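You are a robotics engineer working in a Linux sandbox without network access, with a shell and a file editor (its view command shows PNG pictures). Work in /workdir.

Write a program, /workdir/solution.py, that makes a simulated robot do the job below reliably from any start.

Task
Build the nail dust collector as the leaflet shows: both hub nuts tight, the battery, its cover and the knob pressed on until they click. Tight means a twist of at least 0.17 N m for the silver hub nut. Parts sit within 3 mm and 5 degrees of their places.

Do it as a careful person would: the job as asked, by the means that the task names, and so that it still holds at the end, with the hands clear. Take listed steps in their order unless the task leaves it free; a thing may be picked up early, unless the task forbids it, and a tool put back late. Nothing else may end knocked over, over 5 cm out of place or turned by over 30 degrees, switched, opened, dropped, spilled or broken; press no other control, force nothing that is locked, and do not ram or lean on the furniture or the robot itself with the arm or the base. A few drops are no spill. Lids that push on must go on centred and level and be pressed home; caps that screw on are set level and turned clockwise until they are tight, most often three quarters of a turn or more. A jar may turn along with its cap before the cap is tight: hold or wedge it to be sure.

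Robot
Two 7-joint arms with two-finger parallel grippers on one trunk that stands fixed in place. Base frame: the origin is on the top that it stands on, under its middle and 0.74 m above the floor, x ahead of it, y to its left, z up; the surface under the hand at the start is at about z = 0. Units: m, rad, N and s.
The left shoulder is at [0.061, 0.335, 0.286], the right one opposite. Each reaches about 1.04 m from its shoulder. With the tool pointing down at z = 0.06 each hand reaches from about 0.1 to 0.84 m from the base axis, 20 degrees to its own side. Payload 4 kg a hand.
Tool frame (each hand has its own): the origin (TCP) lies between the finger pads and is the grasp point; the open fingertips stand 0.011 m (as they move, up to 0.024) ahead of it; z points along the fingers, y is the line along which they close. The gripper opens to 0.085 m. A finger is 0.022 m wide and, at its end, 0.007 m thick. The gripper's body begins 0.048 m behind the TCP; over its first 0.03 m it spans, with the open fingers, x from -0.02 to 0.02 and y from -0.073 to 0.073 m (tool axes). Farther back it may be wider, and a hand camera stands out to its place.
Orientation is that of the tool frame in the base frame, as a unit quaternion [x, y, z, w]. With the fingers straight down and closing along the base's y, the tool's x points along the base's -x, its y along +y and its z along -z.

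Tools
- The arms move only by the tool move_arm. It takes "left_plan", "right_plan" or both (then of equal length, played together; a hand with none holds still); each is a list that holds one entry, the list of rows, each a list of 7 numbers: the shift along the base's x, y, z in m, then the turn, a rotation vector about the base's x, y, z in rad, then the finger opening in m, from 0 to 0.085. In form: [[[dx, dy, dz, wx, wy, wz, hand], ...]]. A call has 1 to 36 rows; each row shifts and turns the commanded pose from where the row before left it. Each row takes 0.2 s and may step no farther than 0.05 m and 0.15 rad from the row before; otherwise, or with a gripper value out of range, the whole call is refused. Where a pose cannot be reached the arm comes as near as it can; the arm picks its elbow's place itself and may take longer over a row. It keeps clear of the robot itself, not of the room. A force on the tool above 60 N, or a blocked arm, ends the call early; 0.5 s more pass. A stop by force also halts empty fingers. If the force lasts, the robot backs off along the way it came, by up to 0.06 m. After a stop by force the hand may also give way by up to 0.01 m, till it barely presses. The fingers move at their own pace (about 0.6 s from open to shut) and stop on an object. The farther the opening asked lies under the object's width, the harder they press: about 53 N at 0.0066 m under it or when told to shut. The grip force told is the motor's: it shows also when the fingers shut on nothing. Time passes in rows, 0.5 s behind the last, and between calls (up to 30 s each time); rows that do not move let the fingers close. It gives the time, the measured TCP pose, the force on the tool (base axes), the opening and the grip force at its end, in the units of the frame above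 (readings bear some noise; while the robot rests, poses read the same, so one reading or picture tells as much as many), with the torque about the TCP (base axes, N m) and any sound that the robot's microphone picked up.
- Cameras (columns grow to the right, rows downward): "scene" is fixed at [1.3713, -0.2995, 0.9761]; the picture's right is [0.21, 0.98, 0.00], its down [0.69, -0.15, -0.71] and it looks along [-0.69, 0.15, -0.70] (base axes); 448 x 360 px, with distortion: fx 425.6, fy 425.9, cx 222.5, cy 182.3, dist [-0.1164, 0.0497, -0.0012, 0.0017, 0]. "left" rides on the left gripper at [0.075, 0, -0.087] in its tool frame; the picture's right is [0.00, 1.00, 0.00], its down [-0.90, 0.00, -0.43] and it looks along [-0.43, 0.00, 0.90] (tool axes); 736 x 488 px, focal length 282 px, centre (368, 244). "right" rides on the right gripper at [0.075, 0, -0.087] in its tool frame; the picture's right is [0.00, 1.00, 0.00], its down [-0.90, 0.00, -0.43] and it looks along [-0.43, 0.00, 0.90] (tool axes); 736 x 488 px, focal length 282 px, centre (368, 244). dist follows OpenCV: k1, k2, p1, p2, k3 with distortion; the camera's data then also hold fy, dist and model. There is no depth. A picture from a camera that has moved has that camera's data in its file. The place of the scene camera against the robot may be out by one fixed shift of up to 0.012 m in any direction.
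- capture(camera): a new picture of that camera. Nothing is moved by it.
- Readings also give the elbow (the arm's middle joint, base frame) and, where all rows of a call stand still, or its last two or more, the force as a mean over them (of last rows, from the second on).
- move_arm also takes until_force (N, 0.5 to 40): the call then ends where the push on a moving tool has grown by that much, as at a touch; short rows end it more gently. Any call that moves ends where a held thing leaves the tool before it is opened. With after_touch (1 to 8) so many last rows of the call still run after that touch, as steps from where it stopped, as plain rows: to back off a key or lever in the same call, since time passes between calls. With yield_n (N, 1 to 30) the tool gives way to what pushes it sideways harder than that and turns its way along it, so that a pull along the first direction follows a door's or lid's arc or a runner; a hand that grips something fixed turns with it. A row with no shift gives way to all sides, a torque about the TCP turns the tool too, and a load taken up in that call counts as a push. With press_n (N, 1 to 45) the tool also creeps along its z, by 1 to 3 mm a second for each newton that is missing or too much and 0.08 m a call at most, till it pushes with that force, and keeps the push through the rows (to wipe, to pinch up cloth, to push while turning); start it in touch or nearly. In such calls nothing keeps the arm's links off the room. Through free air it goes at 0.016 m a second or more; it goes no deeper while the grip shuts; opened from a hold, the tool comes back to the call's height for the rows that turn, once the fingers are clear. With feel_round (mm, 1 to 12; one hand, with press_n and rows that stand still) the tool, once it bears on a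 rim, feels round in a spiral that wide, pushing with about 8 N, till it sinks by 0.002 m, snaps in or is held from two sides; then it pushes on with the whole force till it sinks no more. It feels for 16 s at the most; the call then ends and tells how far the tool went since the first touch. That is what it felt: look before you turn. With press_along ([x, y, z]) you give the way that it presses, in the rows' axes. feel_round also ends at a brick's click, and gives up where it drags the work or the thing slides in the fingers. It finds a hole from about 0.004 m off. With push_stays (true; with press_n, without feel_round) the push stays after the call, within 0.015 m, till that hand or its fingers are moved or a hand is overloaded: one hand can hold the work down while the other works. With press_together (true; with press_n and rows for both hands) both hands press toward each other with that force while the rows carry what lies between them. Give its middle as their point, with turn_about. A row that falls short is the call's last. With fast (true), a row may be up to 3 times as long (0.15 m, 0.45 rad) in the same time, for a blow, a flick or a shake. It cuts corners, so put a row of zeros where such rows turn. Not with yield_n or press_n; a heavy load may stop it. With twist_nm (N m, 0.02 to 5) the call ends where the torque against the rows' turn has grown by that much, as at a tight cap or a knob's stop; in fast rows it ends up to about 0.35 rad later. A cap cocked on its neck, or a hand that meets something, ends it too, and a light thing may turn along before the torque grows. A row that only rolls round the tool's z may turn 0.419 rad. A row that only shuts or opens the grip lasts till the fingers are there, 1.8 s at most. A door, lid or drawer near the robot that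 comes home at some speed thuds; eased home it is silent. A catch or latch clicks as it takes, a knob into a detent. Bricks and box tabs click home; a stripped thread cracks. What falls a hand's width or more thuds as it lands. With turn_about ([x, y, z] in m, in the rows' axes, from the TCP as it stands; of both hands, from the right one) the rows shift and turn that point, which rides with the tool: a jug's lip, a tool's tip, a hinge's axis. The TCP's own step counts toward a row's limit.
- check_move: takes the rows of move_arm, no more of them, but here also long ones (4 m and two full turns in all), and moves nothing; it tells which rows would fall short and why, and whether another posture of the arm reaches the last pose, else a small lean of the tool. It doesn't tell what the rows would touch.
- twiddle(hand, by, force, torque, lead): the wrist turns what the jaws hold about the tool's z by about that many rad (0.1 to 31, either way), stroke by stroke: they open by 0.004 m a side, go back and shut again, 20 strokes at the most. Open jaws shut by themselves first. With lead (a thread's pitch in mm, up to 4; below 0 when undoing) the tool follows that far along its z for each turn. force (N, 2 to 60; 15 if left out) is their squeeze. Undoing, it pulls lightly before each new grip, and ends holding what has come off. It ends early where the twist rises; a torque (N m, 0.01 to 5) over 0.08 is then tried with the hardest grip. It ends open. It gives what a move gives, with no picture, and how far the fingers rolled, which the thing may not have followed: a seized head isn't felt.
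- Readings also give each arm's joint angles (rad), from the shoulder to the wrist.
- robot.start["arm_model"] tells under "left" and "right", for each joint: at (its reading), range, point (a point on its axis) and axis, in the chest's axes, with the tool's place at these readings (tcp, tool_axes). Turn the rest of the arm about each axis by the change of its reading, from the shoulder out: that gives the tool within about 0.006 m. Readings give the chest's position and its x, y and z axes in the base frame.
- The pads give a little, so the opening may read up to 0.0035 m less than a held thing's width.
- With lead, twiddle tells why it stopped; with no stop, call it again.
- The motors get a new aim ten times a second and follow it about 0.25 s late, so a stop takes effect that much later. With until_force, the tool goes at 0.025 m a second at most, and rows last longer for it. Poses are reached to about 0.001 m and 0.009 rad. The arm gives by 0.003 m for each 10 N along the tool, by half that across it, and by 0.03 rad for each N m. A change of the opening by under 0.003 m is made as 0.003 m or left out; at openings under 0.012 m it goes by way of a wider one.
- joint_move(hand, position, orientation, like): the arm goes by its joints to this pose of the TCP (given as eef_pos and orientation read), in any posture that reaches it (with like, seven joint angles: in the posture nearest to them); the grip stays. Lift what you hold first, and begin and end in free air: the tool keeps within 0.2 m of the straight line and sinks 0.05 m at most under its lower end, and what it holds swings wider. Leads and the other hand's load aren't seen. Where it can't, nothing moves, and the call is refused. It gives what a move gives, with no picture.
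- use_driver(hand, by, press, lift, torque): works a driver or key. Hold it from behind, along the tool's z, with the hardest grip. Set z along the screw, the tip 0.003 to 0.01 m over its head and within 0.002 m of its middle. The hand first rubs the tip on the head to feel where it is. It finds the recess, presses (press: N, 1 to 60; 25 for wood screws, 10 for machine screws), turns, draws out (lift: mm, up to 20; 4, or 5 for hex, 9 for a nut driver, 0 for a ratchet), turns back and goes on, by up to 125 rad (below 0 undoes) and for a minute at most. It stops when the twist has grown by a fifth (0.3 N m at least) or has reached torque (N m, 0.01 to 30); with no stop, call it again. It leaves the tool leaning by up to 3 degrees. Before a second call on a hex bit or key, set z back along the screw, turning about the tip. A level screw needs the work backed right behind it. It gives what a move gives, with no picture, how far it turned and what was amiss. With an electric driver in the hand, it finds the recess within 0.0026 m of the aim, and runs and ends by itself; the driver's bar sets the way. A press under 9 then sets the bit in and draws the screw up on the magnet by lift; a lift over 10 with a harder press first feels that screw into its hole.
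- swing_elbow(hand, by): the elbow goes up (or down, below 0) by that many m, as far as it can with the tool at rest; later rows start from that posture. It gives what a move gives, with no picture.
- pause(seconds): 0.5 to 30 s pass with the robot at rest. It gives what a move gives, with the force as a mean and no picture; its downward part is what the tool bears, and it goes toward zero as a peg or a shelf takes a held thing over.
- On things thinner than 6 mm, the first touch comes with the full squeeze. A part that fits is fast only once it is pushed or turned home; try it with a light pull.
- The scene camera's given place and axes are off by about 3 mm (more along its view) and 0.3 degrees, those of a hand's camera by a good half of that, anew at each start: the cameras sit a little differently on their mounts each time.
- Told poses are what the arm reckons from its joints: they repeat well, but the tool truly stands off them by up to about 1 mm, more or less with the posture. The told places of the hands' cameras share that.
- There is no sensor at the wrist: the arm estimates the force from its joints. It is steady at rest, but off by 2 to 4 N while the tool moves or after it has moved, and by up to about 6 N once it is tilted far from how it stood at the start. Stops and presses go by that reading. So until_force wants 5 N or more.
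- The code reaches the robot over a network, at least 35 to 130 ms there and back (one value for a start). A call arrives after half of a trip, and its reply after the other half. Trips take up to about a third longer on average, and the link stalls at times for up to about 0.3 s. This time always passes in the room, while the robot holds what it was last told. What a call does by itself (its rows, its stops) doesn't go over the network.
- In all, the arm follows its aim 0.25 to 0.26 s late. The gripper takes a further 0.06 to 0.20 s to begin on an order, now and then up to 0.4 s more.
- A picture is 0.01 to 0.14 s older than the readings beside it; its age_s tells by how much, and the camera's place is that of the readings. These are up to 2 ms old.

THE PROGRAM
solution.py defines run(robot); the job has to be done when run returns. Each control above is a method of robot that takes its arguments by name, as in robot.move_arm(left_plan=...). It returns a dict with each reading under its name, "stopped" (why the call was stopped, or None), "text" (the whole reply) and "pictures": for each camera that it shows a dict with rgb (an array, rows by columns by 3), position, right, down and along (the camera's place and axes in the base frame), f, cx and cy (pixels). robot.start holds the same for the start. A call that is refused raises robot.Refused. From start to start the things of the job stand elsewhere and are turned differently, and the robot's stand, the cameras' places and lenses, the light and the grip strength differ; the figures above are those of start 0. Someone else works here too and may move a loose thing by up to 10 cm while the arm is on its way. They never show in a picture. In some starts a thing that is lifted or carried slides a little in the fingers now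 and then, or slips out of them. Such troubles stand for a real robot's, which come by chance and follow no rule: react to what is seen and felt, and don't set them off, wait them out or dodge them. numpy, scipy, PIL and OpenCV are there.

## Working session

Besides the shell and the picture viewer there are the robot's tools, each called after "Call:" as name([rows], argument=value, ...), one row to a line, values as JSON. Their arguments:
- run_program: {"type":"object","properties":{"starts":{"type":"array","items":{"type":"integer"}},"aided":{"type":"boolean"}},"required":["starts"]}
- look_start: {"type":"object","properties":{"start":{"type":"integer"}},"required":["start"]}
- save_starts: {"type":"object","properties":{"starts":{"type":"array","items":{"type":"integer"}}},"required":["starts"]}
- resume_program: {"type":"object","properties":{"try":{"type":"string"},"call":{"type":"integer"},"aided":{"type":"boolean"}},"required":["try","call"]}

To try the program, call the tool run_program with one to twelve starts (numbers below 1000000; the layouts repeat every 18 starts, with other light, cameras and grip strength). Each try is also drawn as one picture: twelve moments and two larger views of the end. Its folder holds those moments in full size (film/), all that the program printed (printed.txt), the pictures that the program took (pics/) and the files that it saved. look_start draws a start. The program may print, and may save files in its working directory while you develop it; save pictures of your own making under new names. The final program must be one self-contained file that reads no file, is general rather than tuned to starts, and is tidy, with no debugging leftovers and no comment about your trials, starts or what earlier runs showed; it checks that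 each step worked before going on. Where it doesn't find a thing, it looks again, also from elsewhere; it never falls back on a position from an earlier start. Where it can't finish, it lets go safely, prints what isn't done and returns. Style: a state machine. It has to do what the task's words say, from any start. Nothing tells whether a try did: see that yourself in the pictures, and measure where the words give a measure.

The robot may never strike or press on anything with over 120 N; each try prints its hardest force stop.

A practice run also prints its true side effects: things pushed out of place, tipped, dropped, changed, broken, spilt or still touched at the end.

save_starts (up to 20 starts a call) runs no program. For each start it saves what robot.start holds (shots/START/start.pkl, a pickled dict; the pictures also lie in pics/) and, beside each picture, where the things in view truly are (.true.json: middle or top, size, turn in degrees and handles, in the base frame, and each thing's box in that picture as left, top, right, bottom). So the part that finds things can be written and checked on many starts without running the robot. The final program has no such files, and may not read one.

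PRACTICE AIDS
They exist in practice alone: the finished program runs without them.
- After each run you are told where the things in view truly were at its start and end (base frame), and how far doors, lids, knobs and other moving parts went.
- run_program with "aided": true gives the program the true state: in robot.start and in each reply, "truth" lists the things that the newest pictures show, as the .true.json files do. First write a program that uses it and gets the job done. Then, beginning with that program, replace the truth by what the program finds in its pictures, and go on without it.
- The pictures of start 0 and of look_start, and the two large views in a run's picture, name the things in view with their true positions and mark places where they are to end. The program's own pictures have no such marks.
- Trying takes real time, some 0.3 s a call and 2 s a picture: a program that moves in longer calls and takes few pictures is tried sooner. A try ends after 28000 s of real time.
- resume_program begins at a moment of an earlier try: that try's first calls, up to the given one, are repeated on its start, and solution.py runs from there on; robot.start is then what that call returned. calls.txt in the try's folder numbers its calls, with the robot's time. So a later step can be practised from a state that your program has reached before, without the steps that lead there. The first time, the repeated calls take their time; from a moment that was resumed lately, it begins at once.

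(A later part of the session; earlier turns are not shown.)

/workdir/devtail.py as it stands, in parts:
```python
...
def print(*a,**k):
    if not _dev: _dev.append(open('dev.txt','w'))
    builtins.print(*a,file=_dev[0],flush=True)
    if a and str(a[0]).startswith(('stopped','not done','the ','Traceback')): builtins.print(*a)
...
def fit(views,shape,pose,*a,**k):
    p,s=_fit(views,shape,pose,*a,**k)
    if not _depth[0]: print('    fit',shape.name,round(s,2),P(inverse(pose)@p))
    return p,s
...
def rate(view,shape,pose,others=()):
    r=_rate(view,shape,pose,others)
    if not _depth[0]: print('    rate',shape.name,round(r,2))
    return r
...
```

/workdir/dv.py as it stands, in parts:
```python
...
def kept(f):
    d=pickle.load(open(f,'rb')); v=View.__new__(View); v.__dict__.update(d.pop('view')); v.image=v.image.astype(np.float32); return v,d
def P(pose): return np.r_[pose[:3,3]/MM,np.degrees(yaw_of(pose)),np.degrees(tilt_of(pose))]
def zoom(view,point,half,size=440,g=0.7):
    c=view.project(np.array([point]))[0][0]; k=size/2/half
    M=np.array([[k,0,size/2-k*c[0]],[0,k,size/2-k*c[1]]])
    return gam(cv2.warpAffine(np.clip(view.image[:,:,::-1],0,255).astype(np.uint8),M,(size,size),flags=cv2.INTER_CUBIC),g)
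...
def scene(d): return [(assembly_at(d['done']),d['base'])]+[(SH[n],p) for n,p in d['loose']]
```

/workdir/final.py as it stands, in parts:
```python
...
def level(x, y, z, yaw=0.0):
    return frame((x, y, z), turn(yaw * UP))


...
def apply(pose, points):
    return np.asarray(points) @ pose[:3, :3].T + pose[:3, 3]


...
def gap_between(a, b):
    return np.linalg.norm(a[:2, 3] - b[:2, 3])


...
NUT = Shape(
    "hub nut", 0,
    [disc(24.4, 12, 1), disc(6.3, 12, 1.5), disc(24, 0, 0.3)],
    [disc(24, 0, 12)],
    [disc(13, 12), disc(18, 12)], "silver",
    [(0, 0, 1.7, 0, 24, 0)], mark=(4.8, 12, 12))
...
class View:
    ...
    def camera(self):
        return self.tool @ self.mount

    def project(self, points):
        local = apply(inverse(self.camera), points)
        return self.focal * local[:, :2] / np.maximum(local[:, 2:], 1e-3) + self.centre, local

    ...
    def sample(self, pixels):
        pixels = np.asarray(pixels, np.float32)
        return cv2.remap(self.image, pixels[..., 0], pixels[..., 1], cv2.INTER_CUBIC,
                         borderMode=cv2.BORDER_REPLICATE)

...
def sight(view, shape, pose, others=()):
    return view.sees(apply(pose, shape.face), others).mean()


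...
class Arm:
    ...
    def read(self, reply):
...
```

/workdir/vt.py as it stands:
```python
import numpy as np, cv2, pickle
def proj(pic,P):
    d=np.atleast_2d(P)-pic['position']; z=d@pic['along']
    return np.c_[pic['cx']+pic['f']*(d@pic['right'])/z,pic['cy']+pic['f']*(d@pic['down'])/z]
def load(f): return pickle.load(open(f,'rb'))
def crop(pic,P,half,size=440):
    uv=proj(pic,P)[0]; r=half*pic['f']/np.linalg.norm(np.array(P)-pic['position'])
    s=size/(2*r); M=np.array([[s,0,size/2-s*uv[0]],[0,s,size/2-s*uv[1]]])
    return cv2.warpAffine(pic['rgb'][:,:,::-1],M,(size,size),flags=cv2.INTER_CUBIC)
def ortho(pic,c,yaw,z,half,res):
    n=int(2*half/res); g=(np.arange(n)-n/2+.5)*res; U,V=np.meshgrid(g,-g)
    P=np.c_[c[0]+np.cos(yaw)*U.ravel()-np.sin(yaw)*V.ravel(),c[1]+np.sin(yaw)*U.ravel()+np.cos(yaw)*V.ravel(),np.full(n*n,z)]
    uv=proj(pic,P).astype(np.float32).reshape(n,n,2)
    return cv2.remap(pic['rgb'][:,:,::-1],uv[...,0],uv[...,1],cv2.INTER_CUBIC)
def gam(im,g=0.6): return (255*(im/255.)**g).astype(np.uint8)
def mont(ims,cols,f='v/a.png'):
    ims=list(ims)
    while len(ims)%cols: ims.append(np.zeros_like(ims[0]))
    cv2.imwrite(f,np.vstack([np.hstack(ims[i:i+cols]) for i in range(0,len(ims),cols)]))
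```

Call:
run_program(starts=[25,26,28,29,30,31,32,33,35,37,38,39], aided=true)

```text
start 25: the program ran to its end; ended at 1460 s after 846 calls; force stops 0; side effects: none; picture: runs/016_start25/film.png
truly, at the start (base frame, m): dust collector base middle [0.487, -0.115, 0.029], turned 136.0 degrees; fan motor middle [0.477, 0.141, 0.037], turned 142.0 degrees; fan impeller middle [0.418, 0.059, 0.018], turned 136.0 degrees; pleated dust filter middle [0.335, -0.028, 0.021], turned 136.0 degrees; fan motor middle [0.421, 0.178, 0.037], turned 39.0 degrees; fan impeller middle [0.288, 0.163, 0.016], turned -42.0 degrees; pleated dust filter middle [0.257, 0.047, 0.021], turned 136.0 degrees; fan shroud middle [0.614, -0.306, 0.046], turned 136.0 degrees; steel grille middle [0.762, -0.149, 0.018], turned 136.0 degrees; wrist rest middle [0.689, -0.225, 0.048], turned 136.0 degrees; silver hub nut middle [0.632, -0.065, 0.014], turned 136.0 degrees; silver hub nut middle [0.589, -0.023, 0.014], turned 136.0 degrees; orange battery pack middle [0.66, -0.015, 0.02], turned 136.0 degrees; battery cover middle [0.577, 0.065, 0.015], turned 136.0 degrees; speed knob middle [0.552, 0.01, 0.016], turned -18.0 degrees; dust collector leaflet middle [0.278, -0.29, 0.133], turned 137.0 degrees
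truly, at the end (base frame, m): dust collector base middle [0.487, -0.114, 0.029], turned 136.0 degrees; fan motor middle [0.515, -0.149, 0.049], turned 136.0 degrees; fan impeller middle [0.476, -0.125, 0.056], turned 156.0 degrees; pleated dust filter middle [0.335, -0.027, 0.021], turned 136.0 degrees; fan motor middle [0.452, -0.087, 0.049], turned 46.0 degrees; fan impeller middle [0.421, 0.048, 0.018], turned -122.0 degrees; pleated dust filter middle [0.257, 0.048, 0.021], turned 136.0 degrees; fan shroud middle [0.614, -0.306, 0.046], turned 136.0 degrees; steel grille middle [0.762, -0.149, 0.018], turned 136.0 degrees; wrist rest middle [0.689, -0.225, 0.048], turned 136.0 degrees; silver hub nut middle [0.633, -0.064, 0.014], turned 136.0 degrees; silver hub nut middle [0.589, -0.023, 0.014], turned 136.0 degrees; orange battery pack middle [0.66, -0.014, 0.02], turned 136.0 degrees; battery cover middle [0.577, 0.065, 0.015], turned 136.0 degrees; speed knob middle [0.552, 0.011, 0.016], turned -18.0 degrees; dust collector board middle [0.53, -0.07, 0.004], turned 136.0 degrees
the motor slipped out
the impeller slipped out
stopped: too many tries to align
not done: impeller, impeller, hub nut, hub nut, battery, knob, battery cover, shroud, filter, filter, grille, wrist rest
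done 2 real 1936

start 26: the program ran to its end; ended at 802 s after 418 calls; force stops 0; side effects: none; picture: runs/016_start26/film.png
truly, at the start (base frame, m): dust collector base middle [0.501, -0.109, 0.029], turned 135.0 degrees; fan motor middle [0.497, 0.147, 0.037], turned 141.0 degrees; fan impeller middle [0.436, 0.066, 0.018], turned 135.0 degrees; pleated dust filter middle [0.351, -0.018, 0.021], turned 135.0 degrees; fan motor middle [0.413, 0.211, 0.037], turned 145.0 degrees; fan impeller middle [0.363, 0.141, 0.018], turned 155.0 degrees; pleated dust filter middle [0.275, 0.059, 0.021], turned 135.0 degrees; fan shroud middle [0.623, -0.303, 0.046], turned 135.0 degrees; steel grille middle [0.775, -0.15, 0.018], turned 135.0 degrees; wrist rest middle [0.7, -0.224, 0.048], turned 135.0 degrees; silver hub nut middle [0.648, -0.062, 0.014], turned 135.0 degrees; silver hub nut middle [0.591, -0.006, 0.014], turned 78.0 degrees; orange battery pack middle [0.676, -0.013, 0.02], turned 135.0 degrees; battery cover middle [0.596, 0.069, 0.015], turned 135.0 degrees; speed knob middle [0.552, 0.033, 0.016], turned 135.0 degrees; dust collector leaflet middle [0.234, -0.229, 0.133], turned 133.0 degrees
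truly, at the end (base frame, m): dust collector base middle [0.501, -0.109, 0.029], turned 135.0 degrees; fan motor middle [0.578, 0.001, 0.035], turned -177.0 degrees; fan impeller middle [0.436, 0.066, 0.018], turned 135.0 degrees; pleated dust filter middle [0.351, -0.018, 0.021], turned 135.0 degrees; fan motor middle [0.529, -0.144, 0.049], turned 135.0 degrees; fan impeller middle [0.363, 0.141, 0.018], turned 155.0 degrees; pleated dust filter middle [0.275, 0.059, 0.021], turned 135.0 degrees; fan shroud middle [0.623, -0.303, 0.046], turned 135.0 degrees; steel grille middle [0.775, -0.15, 0.018], turned 135.0 degrees; wrist rest middle [0.7, -0.224, 0.048], turned 135.0 degrees; silver hub nut middle [0.648, -0.062, 0.014], turned 135.0 degrees; silver hub nut middle [0.597, -0.007, 0.014], turned 75.0 degrees; orange battery pack middle [0.676, -0.013, 0.02], turned 135.0 degrees; battery cover middle [0.596, 0.069, 0.015], turned 135.0 degrees; speed knob middle [0.555, 0.04, 0.016], turned 132.0 degrees; scrap tray middle [0.17, 0.134, 0.012], turned 135.0 degrees
the motor slipped out
stopped: the motor is nowhere to be seen
not done: motor, impeller, impeller, hub nut, hub nut, battery, knob, battery cover, shroud, filter, filter, grille, wrist rest
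done 1 real 867

start 28: the program ran to its end; ended at 505 s after 275 calls; force stops 0; side effects: none; picture: runs/016_start28/film.png
truly, at the start (base frame, m): dust collector base middle [0.485, -0.121, 0.029], turned 136.0 degrees; fan motor middle [0.477, 0.135, 0.037], turned 142.0 degrees; fan impeller middle [0.418, 0.053, 0.018], turned 136.0 degrees; pleated dust filter middle [0.334, -0.033, 0.021], turned 136.0 degrees; fan motor middle [0.42, 0.191, 0.037], turned 127.0 degrees; fan impeller middle [0.339, 0.168, 0.018], turned -44.0 degrees; pleated dust filter middle [0.257, 0.043, 0.021], turned 136.0 degrees; fan shroud middle [0.61, -0.314, 0.046], turned 136.0 degrees; steel grille middle [0.76, -0.158, 0.018], turned 136.0 degrees; wrist rest middle [0.687, -0.233, 0.048], turned 136.0 degrees; silver hub nut middle [0.651, -0.098, 0.014], turned 15.0 degrees; silver hub nut middle [0.566, -0.009, 0.014], turned -5.0 degrees; orange battery pack middle [0.659, -0.023, 0.02], turned 136.0 degrees; battery cover middle [0.577, 0.058, 0.015], turned 136.0 degrees; speed knob middle [0.502, 0.04, 0.016], turned 105.0 degrees; dust collector leaflet middle [0.293, -0.303, 0.133], turned 127.0 degrees
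truly, at the end (base frame, m): dust collector base middle [0.485, -0.121, 0.029], turned 136.0 degrees; fan motor middle [0.514, -0.155, 0.049], turned 135.0 degrees; fan impeller middle [0.418, 0.053, 0.018], turned 136.0 degrees; pleated dust filter middle [0.331, -0.034, 0.021], turned 135.0 degrees; fan motor middle [0.385, -0.023, 0.024], turned 160.0 degrees; fan impeller middle [0.339, 0.168, 0.018], turned -44.0 degrees; pleated dust filter middle [0.257, 0.043, 0.021], turned 136.0 degrees; fan shroud middle [0.61, -0.314, 0.046], turned 136.0 degrees; steel grille middle [0.76, -0.158, 0.018], turned 136.0 degrees; wrist rest middle [0.687, -0.233, 0.048], turned 136.0 degrees; silver hub nut middle [0.651, -0.098, 0.014], turned 15.0 degrees; silver hub nut middle [0.566, -0.009, 0.014], turned -5.0 degrees; orange battery pack middle [0.659, -0.023, 0.02], turned 136.0 degrees; battery cover middle [0.577, 0.058, 0.015], turned 136.0 degrees; speed knob middle [0.502, 0.04, 0.016], turned 105.0 degrees; dust collector leaflet middle [0.293, -0.303, 0.133], turned 127.0 degrees
the motor slipped out
stopped: the motor is nowhere to be seen
not done: motor, impeller, impeller, hub nut, hub nut, battery, knob, battery cover, shroud, filter, filter, grille, wrist rest
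done 1 real 617

start 29: the program ran to its end; ended at 1053 s after 575 calls; force stops 0; side effects: none; picture: runs/016_start29/film.png
truly, at the start (base frame, m): dust collector base middle [0.487, -0.107, 0.029], turned 135.0 degrees; fan motor middle [0.481, 0.149, 0.037], turned 141.0 degrees; fan impeller middle [0.421, 0.067, 0.018], turned 135.0 degrees; pleated dust filter middle [0.336, -0.018, 0.021], turned 135.0 degrees; fan motor middle [0.434, 0.201, 0.037], turned 81.0 degrees; fan impeller middle [0.346, 0.168, 0.018], turned -158.0 degrees; pleated dust filter middle [0.259, 0.059, 0.021], turned 135.0 degrees; fan shroud middle [0.61, -0.301, 0.046], turned 135.0 degrees; steel grille middle [0.761, -0.147, 0.018], turned 135.0 degrees; wrist rest middle [0.687, -0.221, 0.048], turned 135.0 degrees; silver hub nut middle [0.633, -0.06, 0.014], turned 135.0 degrees; silver hub nut middle [0.59, -0.018, 0.014], turned 135.0 degrees; orange battery pack middle [0.661, -0.01, 0.02], turned 135.0 degrees; battery cover middle [0.58, 0.071, 0.015], turned 135.0 degrees; speed knob middle [0.536, 0.034, 0.016], turned 135.0 degrees; dust collector leaflet middle [0.3, -0.254, 0.133], turned 134.0 degrees
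truly, at the end (base frame, m): dust collector base middle [0.486, -0.107, 0.029], turned 135.0 degrees; fan motor middle [0.515, -0.142, 0.049], turned 136.0 degrees; fan impeller middle [0.514, -0.142, 0.056], turned 140.0 degrees; pleated dust filter middle [0.336, -0.018, 0.021], turned 135.0 degrees; fan motor middle [0.452, -0.079, 0.049], turned 45.0 degrees; fan impeller middle [0.452, -0.08, 0.056], turned -158.0 degrees; pleated dust filter middle [0.259, 0.059, 0.021], turned 135.0 degrees; fan shroud middle [0.61, -0.301, 0.046], turned 135.0 degrees; steel grille middle [0.761, -0.147, 0.018], turned 135.0 degrees; wrist rest middle [0.687, -0.221, 0.048], turned 135.0 degrees; silver hub nut middle [0.515, -0.142, 0.072], turned 118.0 degrees; silver hub nut middle [0.558, -0.089, 0.033], turned 135.0 degrees; orange battery pack middle [0.661, -0.011, 0.02], turned 135.0 degrees; battery cover middle [0.58, 0.071, 0.015], turned 135.0 degrees; speed knob middle [0.536, 0.034, 0.016], turned 135.0 degrees; dust collector leaflet middle [0.288, -0.27, 0.133], turned 134.0 degrees
the impeller slipped out
the hub nut slipped out
stopped: the hub nut is nowhere to be seen
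not done: hub nut, battery, knob, battery cover, shroud, filter, filter, grille, wrist rest
done 5 real 1331

start 30: the program ran to its end; ended at 995 s after 522 calls; force stops 0; side effects: none; picture: runs/016_start30/film.png
truly, at the start (base frame, m): dust collector base middle [0.498, -0.12, 0.029], turned 135.0 degrees; fan motor middle [0.493, 0.136, 0.037], turned 141.0 degrees; fan impeller middle [0.433, 0.055, 0.018], turned 135.0 degrees; pleated dust filter middle [0.348, -0.03, 0.021], turned 135.0 degrees; fan motor middle [0.436, 0.193, 0.037], turned 126.0 degrees; fan impeller middle [0.327, 0.154, 0.018], turned 19.0 degrees; pleated dust filter middle [0.271, 0.047, 0.021], turned 135.0 degrees; fan shroud middle [0.621, -0.314, 0.046], turned 135.0 degrees; steel grille middle [0.772, -0.16, 0.018], turned 135.0 degrees; wrist rest middle [0.698, -0.234, 0.048], turned 135.0 degrees; silver hub nut middle [0.645, -0.072, 0.014], turned 135.0 degrees; silver hub nut middle [0.602, -0.03, 0.014], turned 135.0 degrees; orange battery pack middle [0.673, -0.023, 0.02], turned 135.0 degrees; battery cover middle [0.592, 0.058, 0.015], turned 135.0 degrees; speed knob middle [0.548, 0.022, 0.016], turned 135.0 degrees; dust collector leaflet middle [0.28, -0.25, 0.133], turned 142.0 degrees
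truly, at the end (base frame, m): dust collector base middle [0.498, -0.12, 0.029], turned 135.0 degrees; fan motor middle [0.526, -0.155, 0.049], turned 136.0 degrees; fan impeller middle [0.526, -0.155, 0.056], turned 134.0 degrees; pleated dust filter middle [0.348, -0.029, 0.021], turned 135.0 degrees; fan motor middle [0.464, -0.092, 0.049], turned 135.0 degrees; fan impeller middle [0.464, -0.091, 0.056], turned 19.0 degrees; pleated dust filter middle [0.271, 0.047, 0.021], turned 135.0 degrees; fan shroud middle [0.621, -0.314, 0.046], turned 135.0 degrees; steel grille middle [0.772, -0.16, 0.018], turned 135.0 degrees; wrist rest middle [0.698, -0.234, 0.048], turned 135.0 degrees; silver hub nut middle [0.526, -0.155, 0.072], turned 116.0 degrees; silver hub nut middle [0.574, -0.096, 0.032], turned 139.0 degrees; orange battery pack middle [0.673, -0.023, 0.02], turned 135.0 degrees; battery cover middle [0.592, 0.058, 0.015], turned 135.0 degrees; speed knob middle [0.548, 0.022, 0.016], turned 135.0 degrees; dust collector board middle [0.542, -0.076, 0.004], turned 135.0 degrees
the motor slipped out
the motor slipped out
the hub nut slipped out
stopped: the hub nut is nowhere to be seen
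not done: hub nut, battery, knob, battery cover, shroud, filter, filter, grille, wrist rest
done 5 real 1268

start 31: the program ran to its end; ended at 1578 s after 764 calls; force stops 0; side effects: none; picture: runs/016_start31/film.png
truly, at the start (base frame, m): dust collector base middle [0.575, 0.118, 0.029], turned -178.0 degrees; fan motor middle [0.383, 0.287, 0.037], turned -172.0 degrees; fan impeller middle [0.402, 0.188, 0.018], turned -178.0 degrees; pleated dust filter middle [0.407, 0.068, 0.021], turned -178.0 degrees; fan motor middle [0.278, 0.274, 0.037], turned -46.0 degrees; fan impeller middle [0.25, 0.195, 0.018], turned 178.0 degrees; pleated dust filter middle [0.299, 0.064, 0.021], turned -178.0 degrees; fan shroud middle [0.801, 0.076, 0.046], turned -178.0 degrees; steel grille middle [0.791, 0.292, 0.018], turned -178.0 degrees; wrist rest middle [0.795, 0.187, 0.048], turned -178.0 degrees; silver hub nut middle [0.64, 0.257, 0.014], turned -178.0 degrees; silver hub nut middle [0.58, 0.255, 0.014], turned -178.0 degrees; orange battery pack middle [0.623, 0.312, 0.02], turned -178.0 degrees; battery cover middle [0.508, 0.307, 0.015], turned -178.0 degrees; speed knob middle [0.505, 0.25, 0.016], turned -178.0 degrees; dust collector leaflet middle [0.555, -0.168, 0.133], turned -171.0 degrees
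truly, at the end (base frame, m): dust collector base middle [0.576, 0.118, 0.029], turned -178.0 degrees; fan impeller middle [0.62, 0.114, 0.056], turned -179.0 degrees; pleated dust filter middle [0.407, 0.068, 0.021], turned -178.0 degrees; fan impeller middle [0.532, 0.111, 0.056], turned 178.0 degrees; pleated dust filter middle [0.299, 0.064, 0.021], turned -178.0 degrees; fan shroud middle [0.727, 0.116, 0.068], turned -178.0 degrees; steel grille middle [0.791, 0.292, 0.018], turned -178.0 degrees; wrist rest middle [0.795, 0.187, 0.048], turned -178.0 degrees; silver hub nut middle [0.532, 0.111, 0.072], turned 170.0 degrees; battery cover middle [0.613, 0.191, 0.041], turned -178.0 degrees; speed knob middle [0.513, 0.187, 0.042], turned -171.0 degrees
the motor slipped out
the motor slipped out
the impeller slipped out
the battery slipped out
the knob slipped out
the battery cover slipped out
the shroud slipped out
stopped: the shroud is nowhere to be seen
not done: shroud, filter, filter, grille, wrist rest
done 9 real 2085

start 32: the program ran to its end; ended at 918 s after 645 calls; force stops 0; side effects: none; picture: runs/016_start32/film.png
truly, at the start (base frame, m): dust collector base middle [0.515, -0.117, 0.029], turned 1.0 degrees; fan motor middle [0.702, -0.291, 0.037], turned 7.0 degrees; fan impeller middle [0.686, -0.192, 0.018], turned 1.0 degrees; pleated dust filter middle [0.684, -0.072, 0.021], turned 1.0 degrees; fan motor middle [0.818, -0.294, 0.037], turned 126.0 degrees; fan impeller middle [0.802, -0.166, 0.018], turned 87.0 degrees; pleated dust filter middle [0.792, -0.07, 0.021], turned 1.0 degrees; fan shroud middle [0.29, -0.069, 0.046], turned 1.0 degrees; steel grille middle [0.295, -0.285, 0.018],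 turned 1.0 degrees; wrist rest middle [0.294, -0.18, 0.048], turned 1.0 degrees; silver hub nut middle [0.446, -0.255, 0.014], turned 1.0 degrees; silver hub nut middle [0.506, -0.254, 0.014], turned 1.0 degrees; orange battery pack middle [0.462, -0.309, 0.02], turned 1.0 degrees; battery cover middle [0.577, -0.308, 0.015], turned 1.0 degrees; speed knob middle [0.581, -0.251, 0.016], turned 1.0 degrees; dust collector leaflet middle [0.52, 0.165, 0.133], turned -8.0 degrees
truly, at the end (base frame, m): dust collector base middle [0.515, -0.117, 0.029], turned 1.0 degrees; fan motor middle [0.471, -0.112, 0.049], turned 1.0 degrees; fan impeller middle [0.471, -0.112, 0.056], turned 1.0 degrees; pleated dust filter middle [0.684, -0.072, 0.021], turned 1.0 degrees; fan impeller middle [0.56, -0.111, 0.056], turned 87.0 degrees; pleated dust filter middle [0.792, -0.07, 0.021], turned 1.0 degrees; fan shroud middle [0.29, -0.069, 0.046], turned 1.0 degrees; steel grille middle [0.295, -0.285, 0.018], turned 1.0 degrees; wrist rest middle [0.294, -0.18, 0.048], turned 1.0 degrees; silver hub nut middle [0.447, -0.255, 0.014], turned 1.0 degrees; silver hub nut middle [0.479, -0.267, 0.014], turned -1.0 degrees; orange battery pack middle [0.462, -0.309, 0.02], turned 1.0 degrees; battery cover middle [0.577, -0.308, 0.015], turned 1.0 degrees; speed knob middle [0.581, -0.251, 0.016], turned 1.0 degrees; dust collector board middle [0.516, -0.179, 0.004], turned 1.0 degrees
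the motor slipped out
the motor slipped out
the impeller slipped out
stopped: too many tries to approach
not done: hub nut, hub nut, battery, knob, battery cover, shroud, filter, filter, grille, wrist rest
done 4 real 942

start 33: the program ran to its end; ended at 438 s after 258 calls; force stops 0; side effects: none; picture: runs/016_start33/film.png
truly, at the start (base frame, m): dust collector base middle [0.503, -0.114, 0.029], turned 136.0 degrees; fan motor middle [0.495, 0.142, 0.037], turned 142.0 degrees; fan impeller middle [0.435, 0.06, 0.018], turned 136.0 degrees; pleated dust filter middle [0.351, -0.026, 0.021], turned 136.0 degrees; fan motor middle [0.397, 0.238, 0.037], turned 1.0 degrees; fan impeller middle [0.36, 0.134, 0.018], turned 156.0 degrees; pleated dust filter middle [0.274, 0.05, 0.021], turned 136.0 degrees; fan shroud middle [0.628, -0.306, 0.046], turned 136.0 degrees; steel grille middle [0.778, -0.151, 0.018], turned 136.0 degrees; wrist rest middle [0.704, -0.226, 0.048], turned 136.0 degrees; silver hub nut middle [0.649, -0.065, 0.014], turned 136.0 degrees; silver hub nut middle [0.579, -0.011, 0.014], turned 148.0 degrees; orange battery pack middle [0.676, -0.015, 0.02], turned 136.0 degrees; battery cover middle [0.594, 0.065, 0.015], turned 136.0 degrees; speed knob middle [0.525, 0.05, 0.016], turned -26.0 degrees; dust collector leaflet middle [0.289, -0.288, 0.133], turned 125.0 degrees
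truly, at the end (base frame, m): dust collector base middle [0.503, -0.114, 0.029], turned 136.0 degrees; fan motor middle [0.531, -0.148, 0.049], turned 136.0 degrees; fan impeller middle [0.479, -0.036, 0.053], turned 138.0 degrees; pleated dust filter middle [0.351, -0.026, 0.021], turned 136.0 degrees; fan motor middle [0.468, -0.086, 0.049], turned -45.0 degrees; fan impeller middle [0.532, -0.148, 0.056], turned 155.0 degrees; pleated dust filter middle [0.274, 0.05, 0.021], turned 136.0 degrees; fan shroud middle [0.628, -0.306, 0.046], turned 136.0 degrees; steel grille middle [0.778, -0.151, 0.018], turned 136.0 degrees; wrist rest middle [0.704, -0.226, 0.048], turned 136.0 degrees; silver hub nut middle [0.649, -0.065, 0.014], turned 136.0 degrees; silver hub nut middle [0.579, -0.011, 0.014], turned 148.0 degrees; orange battery pack middle [0.676, -0.015, 0.02], turned 136.0 degrees; battery cover middle [0.594, 0.065, 0.015], turned 136.0 degrees; speed knob middle [0.525, 0.05, 0.016], turned -26.0 degrees; dust collector board middle [0.546, -0.07, 0.004], turned 136.0 degrees
the motor slipped out
the impeller slipped out
stopped: the impeller is nowhere to be seen
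not done: impeller, hub nut, hub nut, battery, knob, battery cover, shroud, filter, filter, grille, wrist rest
done 3 real 557

start 35: the program ran to its end; ended at 459 s after 289 calls; force stops 0; side effects: none; picture: runs/016_start35/film.png
truly, at the start (base frame, m): dust collector base middle [0.57, 0.118, 0.029], turned 180.0 degrees; fan motor middle [0.385, 0.295, 0.037], turned -174.0 degrees; fan impeller middle [0.4, 0.195, 0.018], turned 180.0 degrees; pleated dust filter middle [0.4, 0.075, 0.021], turned 180.0 degrees; fan motor middle [0.305, 0.295, 0.037], turned 171.0 degrees; fan impeller middle [0.242, 0.176, 0.018], turned -84.0 degrees; pleated dust filter middle [0.292, 0.075, 0.021], turned 180.0 degrees; fan shroud middle [0.794, 0.068, 0.046], turned 180.0 degrees; steel grille middle [0.792, 0.284, 0.018], turned 180.0 degrees; wrist rest middle [0.792, 0.179, 0.048], turned 180.0 degrees; silver hub nut middle [0.64, 0.255, 0.014], turned 180.0 degrees; silver hub nut middle [0.58, 0.255, 0.014], turned 180.0 degrees; orange battery pack middle [0.625, 0.31, 0.02], turned 180.0 degrees; battery cover middle [0.51, 0.31, 0.015], turned 180.0 degrees; speed knob middle [0.505, 0.253, 0.016], turned 180.0 degrees; dust collector leaflet middle [0.525, -0.155, 0.133], turned 171.0 degrees
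truly, at the end (base frame, m): dust collector base middle [0.57, 0.118, 0.029], turned 180.0 degrees; fan motor middle [0.615, 0.113, 0.049], turned -179.0 degrees; fan impeller middle [0.615, 0.113, 0.056], turned 180.0 degrees; pleated dust filter middle [0.4, 0.075, 0.021], turned 180.0 degrees; fan motor middle [0.525, 0.112, 0.049], turned 180.0 degrees; fan impeller middle [0.499, 0.125, 0.065], turned -90.0 degrees; pleated dust filter middle [0.292, 0.075, 0.021], turned 180.0 degrees; fan shroud middle [0.794, 0.068, 0.046], turned 180.0 degrees; steel grille middle [0.792, 0.284, 0.018], turned 180.0 degrees; wrist rest middle [0.792, 0.179, 0.048], turned 180.0 degrees; silver hub nut middle [0.64, 0.255, 0.014], turned 180.0 degrees; silver hub nut middle [0.58, 0.255, 0.014], turned 180.0 degrees; orange battery pack middle [0.625, 0.31, 0.02], turned 180.0 degrees; battery cover middle [0.51, 0.31, 0.015], turned 180.0 degrees; speed knob middle [0.505, 0.253, 0.016], turned 180.0 degrees; dust collector board middle [0.57, 0.18, 0.004], turned 180.0 degrees
the motor slipped out
the motor slipped out
the impeller slipped out
the impeller slipped out
stopped: the impeller is nowhere to be seen
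not done: impeller, hub nut, hub nut, battery, knob, battery cover, shroud, filter, filter, grille, wrist rest
done 3 real 585

start 37: the program ran to its end; ended at 1440 s after 732 calls; force stops 0; side effects: none; picture: runs/016_start37/film.png
truly, at the start (base frame, m): dust collector base middle [0.512, -0.12, 0.029], turned 2.0 degrees; fan motor middle [0.703, -0.291, 0.037], turned 8.0 degrees; fan impeller middle [0.684, -0.192, 0.018], turned 2.0 degrees; pleated dust filter middle [0.68, -0.072, 0.021], turned 2.0 degrees; fan motor middle [0.82, -0.272, 0.037], turned 62.0 degrees; fan impeller middle [0.808, -0.191, 0.018], turned 152.0 degrees; pleated dust filter middle [0.788, -0.068, 0.021], turned 2.0 degrees; fan shroud middle [0.286, -0.078, 0.046], turned 2.0 degrees; steel grille middle [0.295, -0.293, 0.018], turned 2.0 degrees; wrist rest middle [0.292, -0.188, 0.048], turned 2.0 degrees; silver hub nut middle [0.446, -0.259, 0.014], turned 2.0 degrees; silver hub nut middle [0.506, -0.258, 0.014], turned 2.0 degrees; orange battery pack middle [0.463, -0.314, 0.02], turned 2.0 degrees; battery cover middle [0.578, -0.31, 0.015], turned 2.0 degrees; speed knob middle [0.581, -0.253, 0.016], turned 2.0 degrees; dust collector leaflet middle [0.552, 0.155, 0.133], turned 2.0 degrees
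truly, at the end (base frame, m): dust collector base middle [0.512, -0.12, 0.029], turned 2.0 degrees; fan motor middle [0.468, -0.116, 0.049], turned 3.0 degrees; fan impeller middle [0.467, -0.116, 0.056], turned 4.0 degrees; pleated dust filter middle [0.469, -0.116, 0.095], turned 2.0 degrees; fan motor middle [0.556, -0.113, 0.049], turned 93.0 degrees; fan impeller middle [0.557, -0.114, 0.056], turned 152.0 degrees; pleated dust filter middle [0.558, -0.113, 0.095], turned 2.0 degrees; fan shroud middle [0.512, -0.115, 0.072], turned 2.0 degrees; steel grille middle [0.512, -0.115, 0.113], turned 2.0 degrees; wrist rest middle [0.493, -0.045, 0.09], turned 2.0 degrees; silver hub nut middle [0.556, -0.113, 0.072], turned -17.0 degrees; silver hub nut middle [0.468, -0.116, 0.072], turned -19.0 degrees; orange battery pack middle [0.475, -0.193, 0.032], turned 2.0 degrees; battery cover middle [0.475, -0.193, 0.041], turned 2.0 degrees; speed knob middle [0.575, -0.19, 0.042], turned -42.0 degrees; dust collector leaflet middle [0.552, 0.155, 0.133], turned 2.0 degrees
the motor slipped out
the hub nut slipped out
the battery slipped out
the knob slipped out
the shroud slipped out
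the filter slipped out
the wrist rest slipped out
stopped: the wrist rest doesn't go home
not done: wrist rest
done 13 real 2103

start 38: the program ran to its end; ended at 984 s after 515 calls; force stops 0; side effects: none; picture: runs/016_start38/film.png
truly, at the start (base frame, m): dust collector base middle [0.57, 0.118, 0.029], turned 180.0 degrees; fan motor middle [0.385, 0.295, 0.037], turned -174.0 degrees; fan impeller middle [0.4, 0.195, 0.018], turned 180.0 degrees; pleated dust filter middle [0.4, 0.075, 0.021], turned 180.0 degrees; fan motor middle [0.323, 0.29, 0.037], turned -134.0 degrees; fan impeller middle [0.295, 0.195, 0.018], turned -160.0 degrees; pleated dust filter middle [0.292, 0.075, 0.021], turned 180.0 degrees; fan shroud middle [0.794, 0.068, 0.046], turned 180.0 degrees; steel grille middle [0.792, 0.284, 0.018], turned 180.0 degrees; wrist rest middle [0.792, 0.179, 0.048], turned 180.0 degrees; silver hub nut middle [0.656, 0.244, 0.014], turned 161.0 degrees; silver hub nut middle [0.58, 0.255, 0.014], turned 180.0 degrees; orange battery pack middle [0.625, 0.31, 0.02], turned 180.0 degrees; battery cover middle [0.51, 0.31, 0.015], turned 180.0 degrees; speed knob middle [0.505, 0.253, 0.016], turned 180.0 degrees; dust collector leaflet middle [0.603, -0.165, 0.133], turned 177.0 degrees
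truly, at the end (base frame, m): dust collector base middle [0.57, 0.118, 0.029], turned 180.0 degrees; fan motor middle [0.615, 0.113, 0.049], turned 180.0 degrees; fan impeller middle [0.615, 0.113, 0.056], turned 176.0 degrees; pleated dust filter middle [0.4, 0.075, 0.021], turned 180.0 degrees; fan motor middle [0.526, 0.112, 0.049], turned -90.0 degrees; fan impeller middle [0.525, 0.112, 0.056], turned -162.0 degrees; pleated dust filter middle [0.292, 0.075, 0.021], turned 180.0 degrees; fan shroud middle [0.794, 0.068, 0.046], turned 180.0 degrees; steel grille middle [0.792, 0.284, 0.018], turned 180.0 degrees; wrist rest middle [0.792, 0.179, 0.048], turned 180.0 degrees; silver hub nut middle [0.615, 0.113, 0.072], turned 144.0 degrees; silver hub nut middle [0.568, 0.133, 0.04], turned -176.0 degrees; orange battery pack middle [0.625, 0.31, 0.02], turned 180.0 degrees; battery cover middle [0.51, 0.31, 0.015], turned 180.0 degrees; speed knob middle [0.505, 0.253, 0.016], turned 180.0 degrees; dust collector board middle [0.57, 0.18, 0.004], turned 180.0 degrees
the motor slipped out
the impeller slipped out
the impeller slipped out
the hub nut slipped out
the hub nut slipped out
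stopped: there is no way to grasp the hub nut
not done: hub nut, battery, knob, battery cover, shroud, filter, filter, grille, wrist rest
done 5 real 1253

start 39: the program ran to its end; ended at 1200 s after 572 calls; force stops 0; side effects: none; picture: runs/016_start39/film.png
truly, at the start (base frame, m): dust collector base middle [0.57, 0.118, 0.029], turned 180.0 degrees; fan motor middle [0.385, 0.295, 0.037], turned -174.0 degrees; fan impeller middle [0.4, 0.195, 0.018], turned 180.0 degrees; pleated dust filter middle [0.4, 0.075, 0.021], turned 180.0 degrees; fan motor middle [0.319, 0.28, 0.037], turned 154.0 degrees; fan impeller middle [0.295, 0.195, 0.018], turned -160.0 degrees; pleated dust filter middle [0.292, 0.075, 0.021], turned 180.0 degrees; fan shroud middle [0.794, 0.068, 0.046], turned 180.0 degrees; steel grille middle [0.792, 0.284, 0.018], turned 180.0 degrees; wrist rest middle [0.792, 0.179, 0.048], turned 180.0 degrees; silver hub nut middle [0.669, 0.251, 0.014], turned 75.0 degrees; silver hub nut middle [0.58, 0.255, 0.014], turned 180.0 degrees; orange battery pack middle [0.625, 0.31, 0.02], turned 180.0 degrees; battery cover middle [0.51, 0.31, 0.015], turned 180.0 degrees; speed knob middle [0.472, 0.257, 0.016], turned -174.0 degrees; dust collector leaflet middle [0.501, -0.146, 0.133], turned -175.0 degrees
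truly, at the end (base frame, m): dust collector base middle [0.57, 0.118, 0.029], turned 180.0 degrees; pleated dust filter middle [0.616, 0.112, 0.095], turned -180.0 degrees; pleated dust filter middle [0.527, 0.112, 0.095], turned -180.0 degrees; fan shroud middle [0.571, 0.113, 0.072], turned 180.0 degrees; steel grille middle [0.57, 0.113, 0.113], turned -180.0 degrees; wrist rest middle [0.571, 0.041, 0.074], turned 180.0 degrees; battery cover middle [0.61, 0.19, 0.041], turned -180.0 degrees; speed knob middle [0.51, 0.19, 0.042], turned -173.0 degrees; dust collector leaflet middle [0.501, -0.146, 0.133], turned -175.0 degrees; dust collector board middle [0.57, 0.18, 0.004], turned 180.0 degrees
the motor slipped out
the filter slipped out
the wrist rest slipped out
the dust collector is built
done 14 real 1859
```

```bash
cd /workdir && for d in runs/016_start*; do echo "## ${d##*t} $(grep -E 'DROP|LEFT' $d/dev.txt | sed 's/  */ /g; s/DROP//; s/LEFT [a-z ]*//' | awk '{printf "%s", $0}' | sed 's/\.[0-9]*//g' | cut -c1-400)"; done; cat > t9.py <<'EOF'
exec(open('dv.py').read())
import sys
cases=[(25,(0.476,-0.125,0.056)),(26,(0.578,0.001,0.035)),(28,(0.385,-0.023,0.024)),(29,(0.558,-0.089,0.033)),(30,(0.574,-0.096,0.032)),(31,(0.727,0.116,0.068)),(32,(0.479,-0.267,0.014)),(33,(0.479,-0.036,0.053)),(35,(0.499,0.125,0.065)),(37,(0.493,-0.045,0.09)),(38,(0.568,0.133,0.04))]
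ims=[]
for s,p in cases:
    fs=sorted(glob.glob(f'runs/016_start{s}/v*.pkl'))[-24:]; V=[kept(f)[0] for f in fs]
    v=min(V[::-1][:20],key=lambda v:np.linalg.norm(v.project(np.array([p]))[0][0]-(368,230))+600*np.linalg.norm(v.camera[:3,3]-p))
    dist=np.linalg.norm(v.camera[:3,3]-p); im=zoom(v,p,(0.13 if s in (31,37) else 0.07)*282/dist,330); cv2.putText(im,str(s),(5,20),0,.7,(0,0,255),2); ims.append(im)
mont(ims,4)
EOF
python t9.py
```

```text
## 25   motor 5 of 19 [265 -71 38 -96 0]  impeller 17 of 17 [ -44 4 80 -135 0]
## 26   motor 9 of 17 [ 11 -76 37 -87 0]
## 28   motor 10 of 16 [120 -10 37 -92 0]
## 29   impeller 12 of 17 [ 19 -20 80 -135 0]  hub nut 10 of 14 [ -39 -39 80 -135 0]
## 30   motor 16 of 17 [-43 4 38 -89 0]  motor 12 of 19 [ 101 -101 49 -93 0 ]  hub nut 10 of 14 [ -38 -39 80 -135 0]
## 31   motor 12 of 17 [ -8 -54 36 -178 0]  motor 11 of 19 [ 122 -117 45 -161 0]  impeller 9 of 19 [198 -74 79 177 0]  battery 6 of 8 [ -40 -72 37 -180 0]  knob 5 of 8 [ 60 -93 48 177 0]  battery cover 4 of 12 [ 59 -191 46 180 0]  shroud 10 of 17 [-113 21 82 -179 0]
## 32   motor 2 of 17 [ 185 -177 37 6 0]  motor 10 of 20 [ 126 -158 48 18 0]  impeller 9 of 17 [ 84 -44 80 -0 0]
## 33   motor 8 of 20 [ 175 -162 45 -153 0]  impeller 12 of 17 [ 19 -20 80 -135 0]
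## 35   motor 13 of 17 [ -22 -34 40 -178 0]  motor 9 of 19 [ 137 -163 49 -95 0]  impeller 9 of 17 [ 84 -45 80 179 0]  impeller 20 of 20 [ 45 5 81 179 0]
## 37   motor 19 of 19 [44 5 46 90 0]  hub nut 5 of 14 [ -9 -137 79 -1 0 ]  battery 5 of 8 [-43 -96 37 -0 0]  knob 7 of 8 [ 60 -72 48 -1 0]  shroud 13 of 17 [-225 48 58 -0 0]  filter 5 of 17 [168 42 98 -0 0 ]  wrist rest 20 of 20 [ 0 75 53 0 0]
## 38   motor 14 of 17 [-43 5 36 179 0]  impeller 2 of 17 [170 -78 53 179 0]  impeller 13 of 18 [103 -28 80 179 0]  hub nut 14 of 14 [-44 5 81 179 0]  hub nut 7 of 9 [ 44 5 80 179 0]
## 39   motor 12 of 17 [ -9 -58 39 -178 0]  filter 3 of 19 [ 278 42 69 -180 0]  wrist rest 5 of 19 [-203 8 54 179 0]
```

View /workdir/v/a.png

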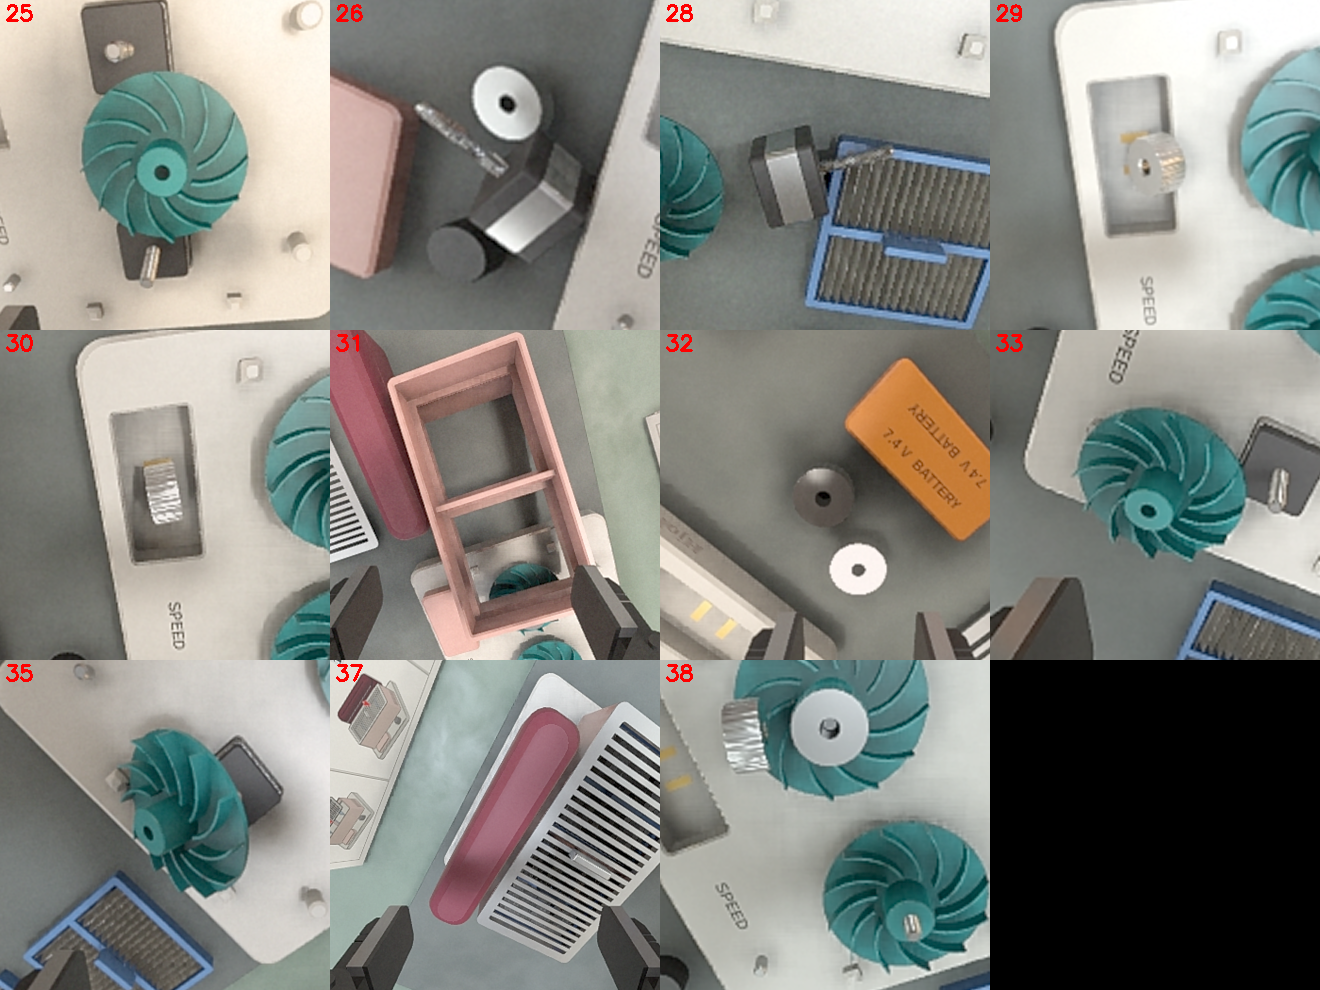

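```bash
cd /workdir; f(){ sed 's/  */ /g' | cut -c1-130; }; echo 32; awk '/== 4 approach/{p=1} p' runs/016_start32/dev.txt | grep -v "lower\|look" | head -16 | f; echo 37; awk '/== 13 recover/{p=1} p' runs/016_start37/dev.txt | grep -v "look" | head -14 | f; echo 29; awk '/== 5 recover/{p=1} p' runs/016_start29/dev.txt | grep -E "!|pin|lower" | awk '/lower/{if($2>1.5||$2<-1.5)print; next} {print}' | f; grep -c "changed by as much" runs/016_start29/log.txt; python - <<'EOF'
import pickle,glob
last=None
for f in sorted(glob.glob('runs/016_start29/v*.pkl')):
    d=pickle.load(open(f,'rb')); T=d['truth']; T=T['things'] if isinstance(T,dict) else T
    for t in T or []:
        if 'leaflet' in t['name']:
            c=[round(x,3) for x in t['centre']]
            if c!=last: print(f[-9:],d['state'],c,t.get('size'),d['view']['tool'][:3,3].round(3)); last=c
EOF
```

```text
32
== 4 approach call 228 t 361.5 real 540
 fit hub nut 0.2 [-0.91 -1.93 -0. 0. 0. ]
 rate hub nut 0.08
 detect hub nut 0.008 0.1 s [(0.84, 480, -267, 0)]
== 4 survey call 232 t 366.5 real 544
 detect hub nut 0.008 0.2 s [(0.9, 480, -268, 0), (0.9, 479, -267, 0)]
 detect hub nut 0.034 0.6 s [(0.38, 488, -194, 0), (0.38, 473, -195, 0), (0.31, 455, -252, 0), (0.3, 455, -260, 0)]
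 detect hub nut 0.0 0.2 s [(0.82, 478, -266, 0), (0.82, 479, -269, 0)]
 pin hub nut 3 0.92 [ 479.89 -267.58 8. -0. 0. ] [ 479.57 -266.94 8. -0. 0. ]
== 4 approach call 253 t 391.7 real 564
 fit hub nut 0.9 [ 0.25 0.3 0. -0. 0. ]
 rate hub nut 0.9
 detect hub nut 0.008 0.1 s [(0.81, 447, -255, 0)]
 confirm hub nut [0.] [ 479.57 -266.94 8. -0. 0. ]
== 4 survey call 258 t 399.4 real 569
 detect hub nut 0.008 0.3 s [(0.9, 480, -268, 0), (0.9, 480, -266, 0)]
37
== 13 recover call 655 t 1345.2 real 1938
the wrist rest slipped out
== 13 inspect call 656 t 1346.4 real 1941
 fit base 0.92 [ 0.09 0.47 0. -0.05 0. ]
 fit wrist rest 0.63 [-0.23 -0.23 0. 0. 0. ]
 rate wrist rest 0.63
== 13 press call 659 t 1348.9 real 1943
 lower 0.7 [-1.4 -0.4 0.5] [-0.2 0.36]
 lower 16.3 [-1.3 0. 1.9] [-0.2 0.66]
 lower -0.1 [-0.3 0.2 1.3] [ 0.3 -0.14]
 lower 16.2 [-0.9 0.2 2.7] [-0.1 0.26]
== 13 inspect call 673 t 1367.1 real 1977
 fit base 0.93 [-0.45 0.12 0. -0.03 0. ]
 fit wrist rest 0.65 [-0.2 -0.36 0. -0.03 0. ]
29
4
v0180.pkl survey [0.295, -0.264, 0.133] [0.42, 0.193, 0.265] [ 0.391 -0.263  0.121]
v0185.pkl survey [0.294, -0.265, 0.133] [0.42, 0.193, 0.265] [ 0.362 -0.241  0.121]
v0257.pkl survey [0.293, -0.266, 0.133] [0.42, 0.193, 0.265] [ 0.242 -0.119  0.121]
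v0263.pkl survey [0.291, -0.268, 0.133] [0.42, 0.193, 0.265] [ 0.234 -0.085  0.12 ]
v0268.pkl survey [0.29, -0.268, 0.133] [0.42, 0.193, 0.265] [ 0.297 -0.134  0.121]
```

```bash
cd /workdir && cat > t.py <<'EOF'
exec(open('dv.py').read())
v,d=kept('runs/016_start32/v0258.pkl'); p=level(.47957,-.26694,.008); T=[t for t in scene(d) if gap_between(t[1],p)>.01]
p,s=fit([v],NUT,p,others=T,reach=3); face=apply(p,NUT.face); rgb=v.sample(v.project(face)[0][None])[0]
print(s,P(p),np.percentile(rgb,[5,50,95],axis=0),np.log(np.median(rgb,0)/np.median(rgb[:,1])),v.sample(v.project(apply(p,NUT.mark))[0][None])[0].mean(1))
# colour of all nut faces seen so far
L=[]
for f in sorted(glob.glob('runs/01[56]_start*/v*.pkl')):
    v,d=kept(f)
    if d['state'] not in ('approach','pick') or d['done']>5: continue
    T=scene(d)
    for t in T[1:]:
        O=[o for o in T if o is not t]
        if t[0] is NUT and sight(v,NUT,t[1],O)>.6:
            p,s=fit([v],NUT,t[1],others=O,reach=3); m=np.median(v.sample(v.project(apply(p,NUT.face))[0][None])[0],0)
            L.append((s,m.mean(),*np.log(m[[0,2]]/m[1]),rate(v,NUT,p,O),f))
print(len(L)); [print(np.round(e[:5],2),e[5]) for e in sorted(L,key=lambda e:e[1])[:40:3]]
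EOF
python t.py
```

```text
0.7405392388135316 [ 479.58 -267.05    8.      0.      0.  ] [[ 46.79  41.43  37.5 ]
 [ 56.77  49.62  45.17]
 [103.13  96.72  89.65]] [ 0.13  0.   -0.09] [-0.82 12.65 12.06 15.15 18.09 17.76 16.94 18.41  1.72 -1.79 -0.99 -1.25]
217
[ 0.74 47.41  0.12 -0.11  0.02] runs/016_start32/v0466.pkl
[ 0.71 48.73  0.12 -0.12  0.  ] runs/016_start32/v0622.pkl
[ 0.74 50.52  0.13 -0.09  0.  ] runs/016_start32/v0258.pkl
[ 0.78 53.22  0.13 -0.11  0.02] runs/016_start32/v0570.pkl
[ 0.77 55.22  0.12 -0.12  0.09] runs/016_start32/v0440.pkl
[ 0.88 67.38  0.08 -0.08  0.16] runs/015_start21/v0220.pkl
[ 0.89 78.6   0.03 -0.07  0.75] runs/016_start39/v0211.pkl
[ 0.88 91.23  0.03 -0.    0.76] runs/015_start7/v0176.pkl
[ 0.16 97.42 -0.   -0.1   0.06] runs/016_start32/v0232.pkl
[  0.92 105.38  -0.04   0.02   0.87] runs/015_start9/v0167.pkl
[  0.9  111.78   0.07  -0.07   0.9 ] runs/016_start35/v0196.pkl
[  0.9  118.14   0.06  -0.06   0.9 ] runs/015_start24/v0180.pkl
[  0.91 124.32  -0.02  -0.02   0.91] runs/015_start10/v0203.pkl
[  0.84 130.2    0.03  -0.01   0.45] runs/015_start18/v0208.pkl
```

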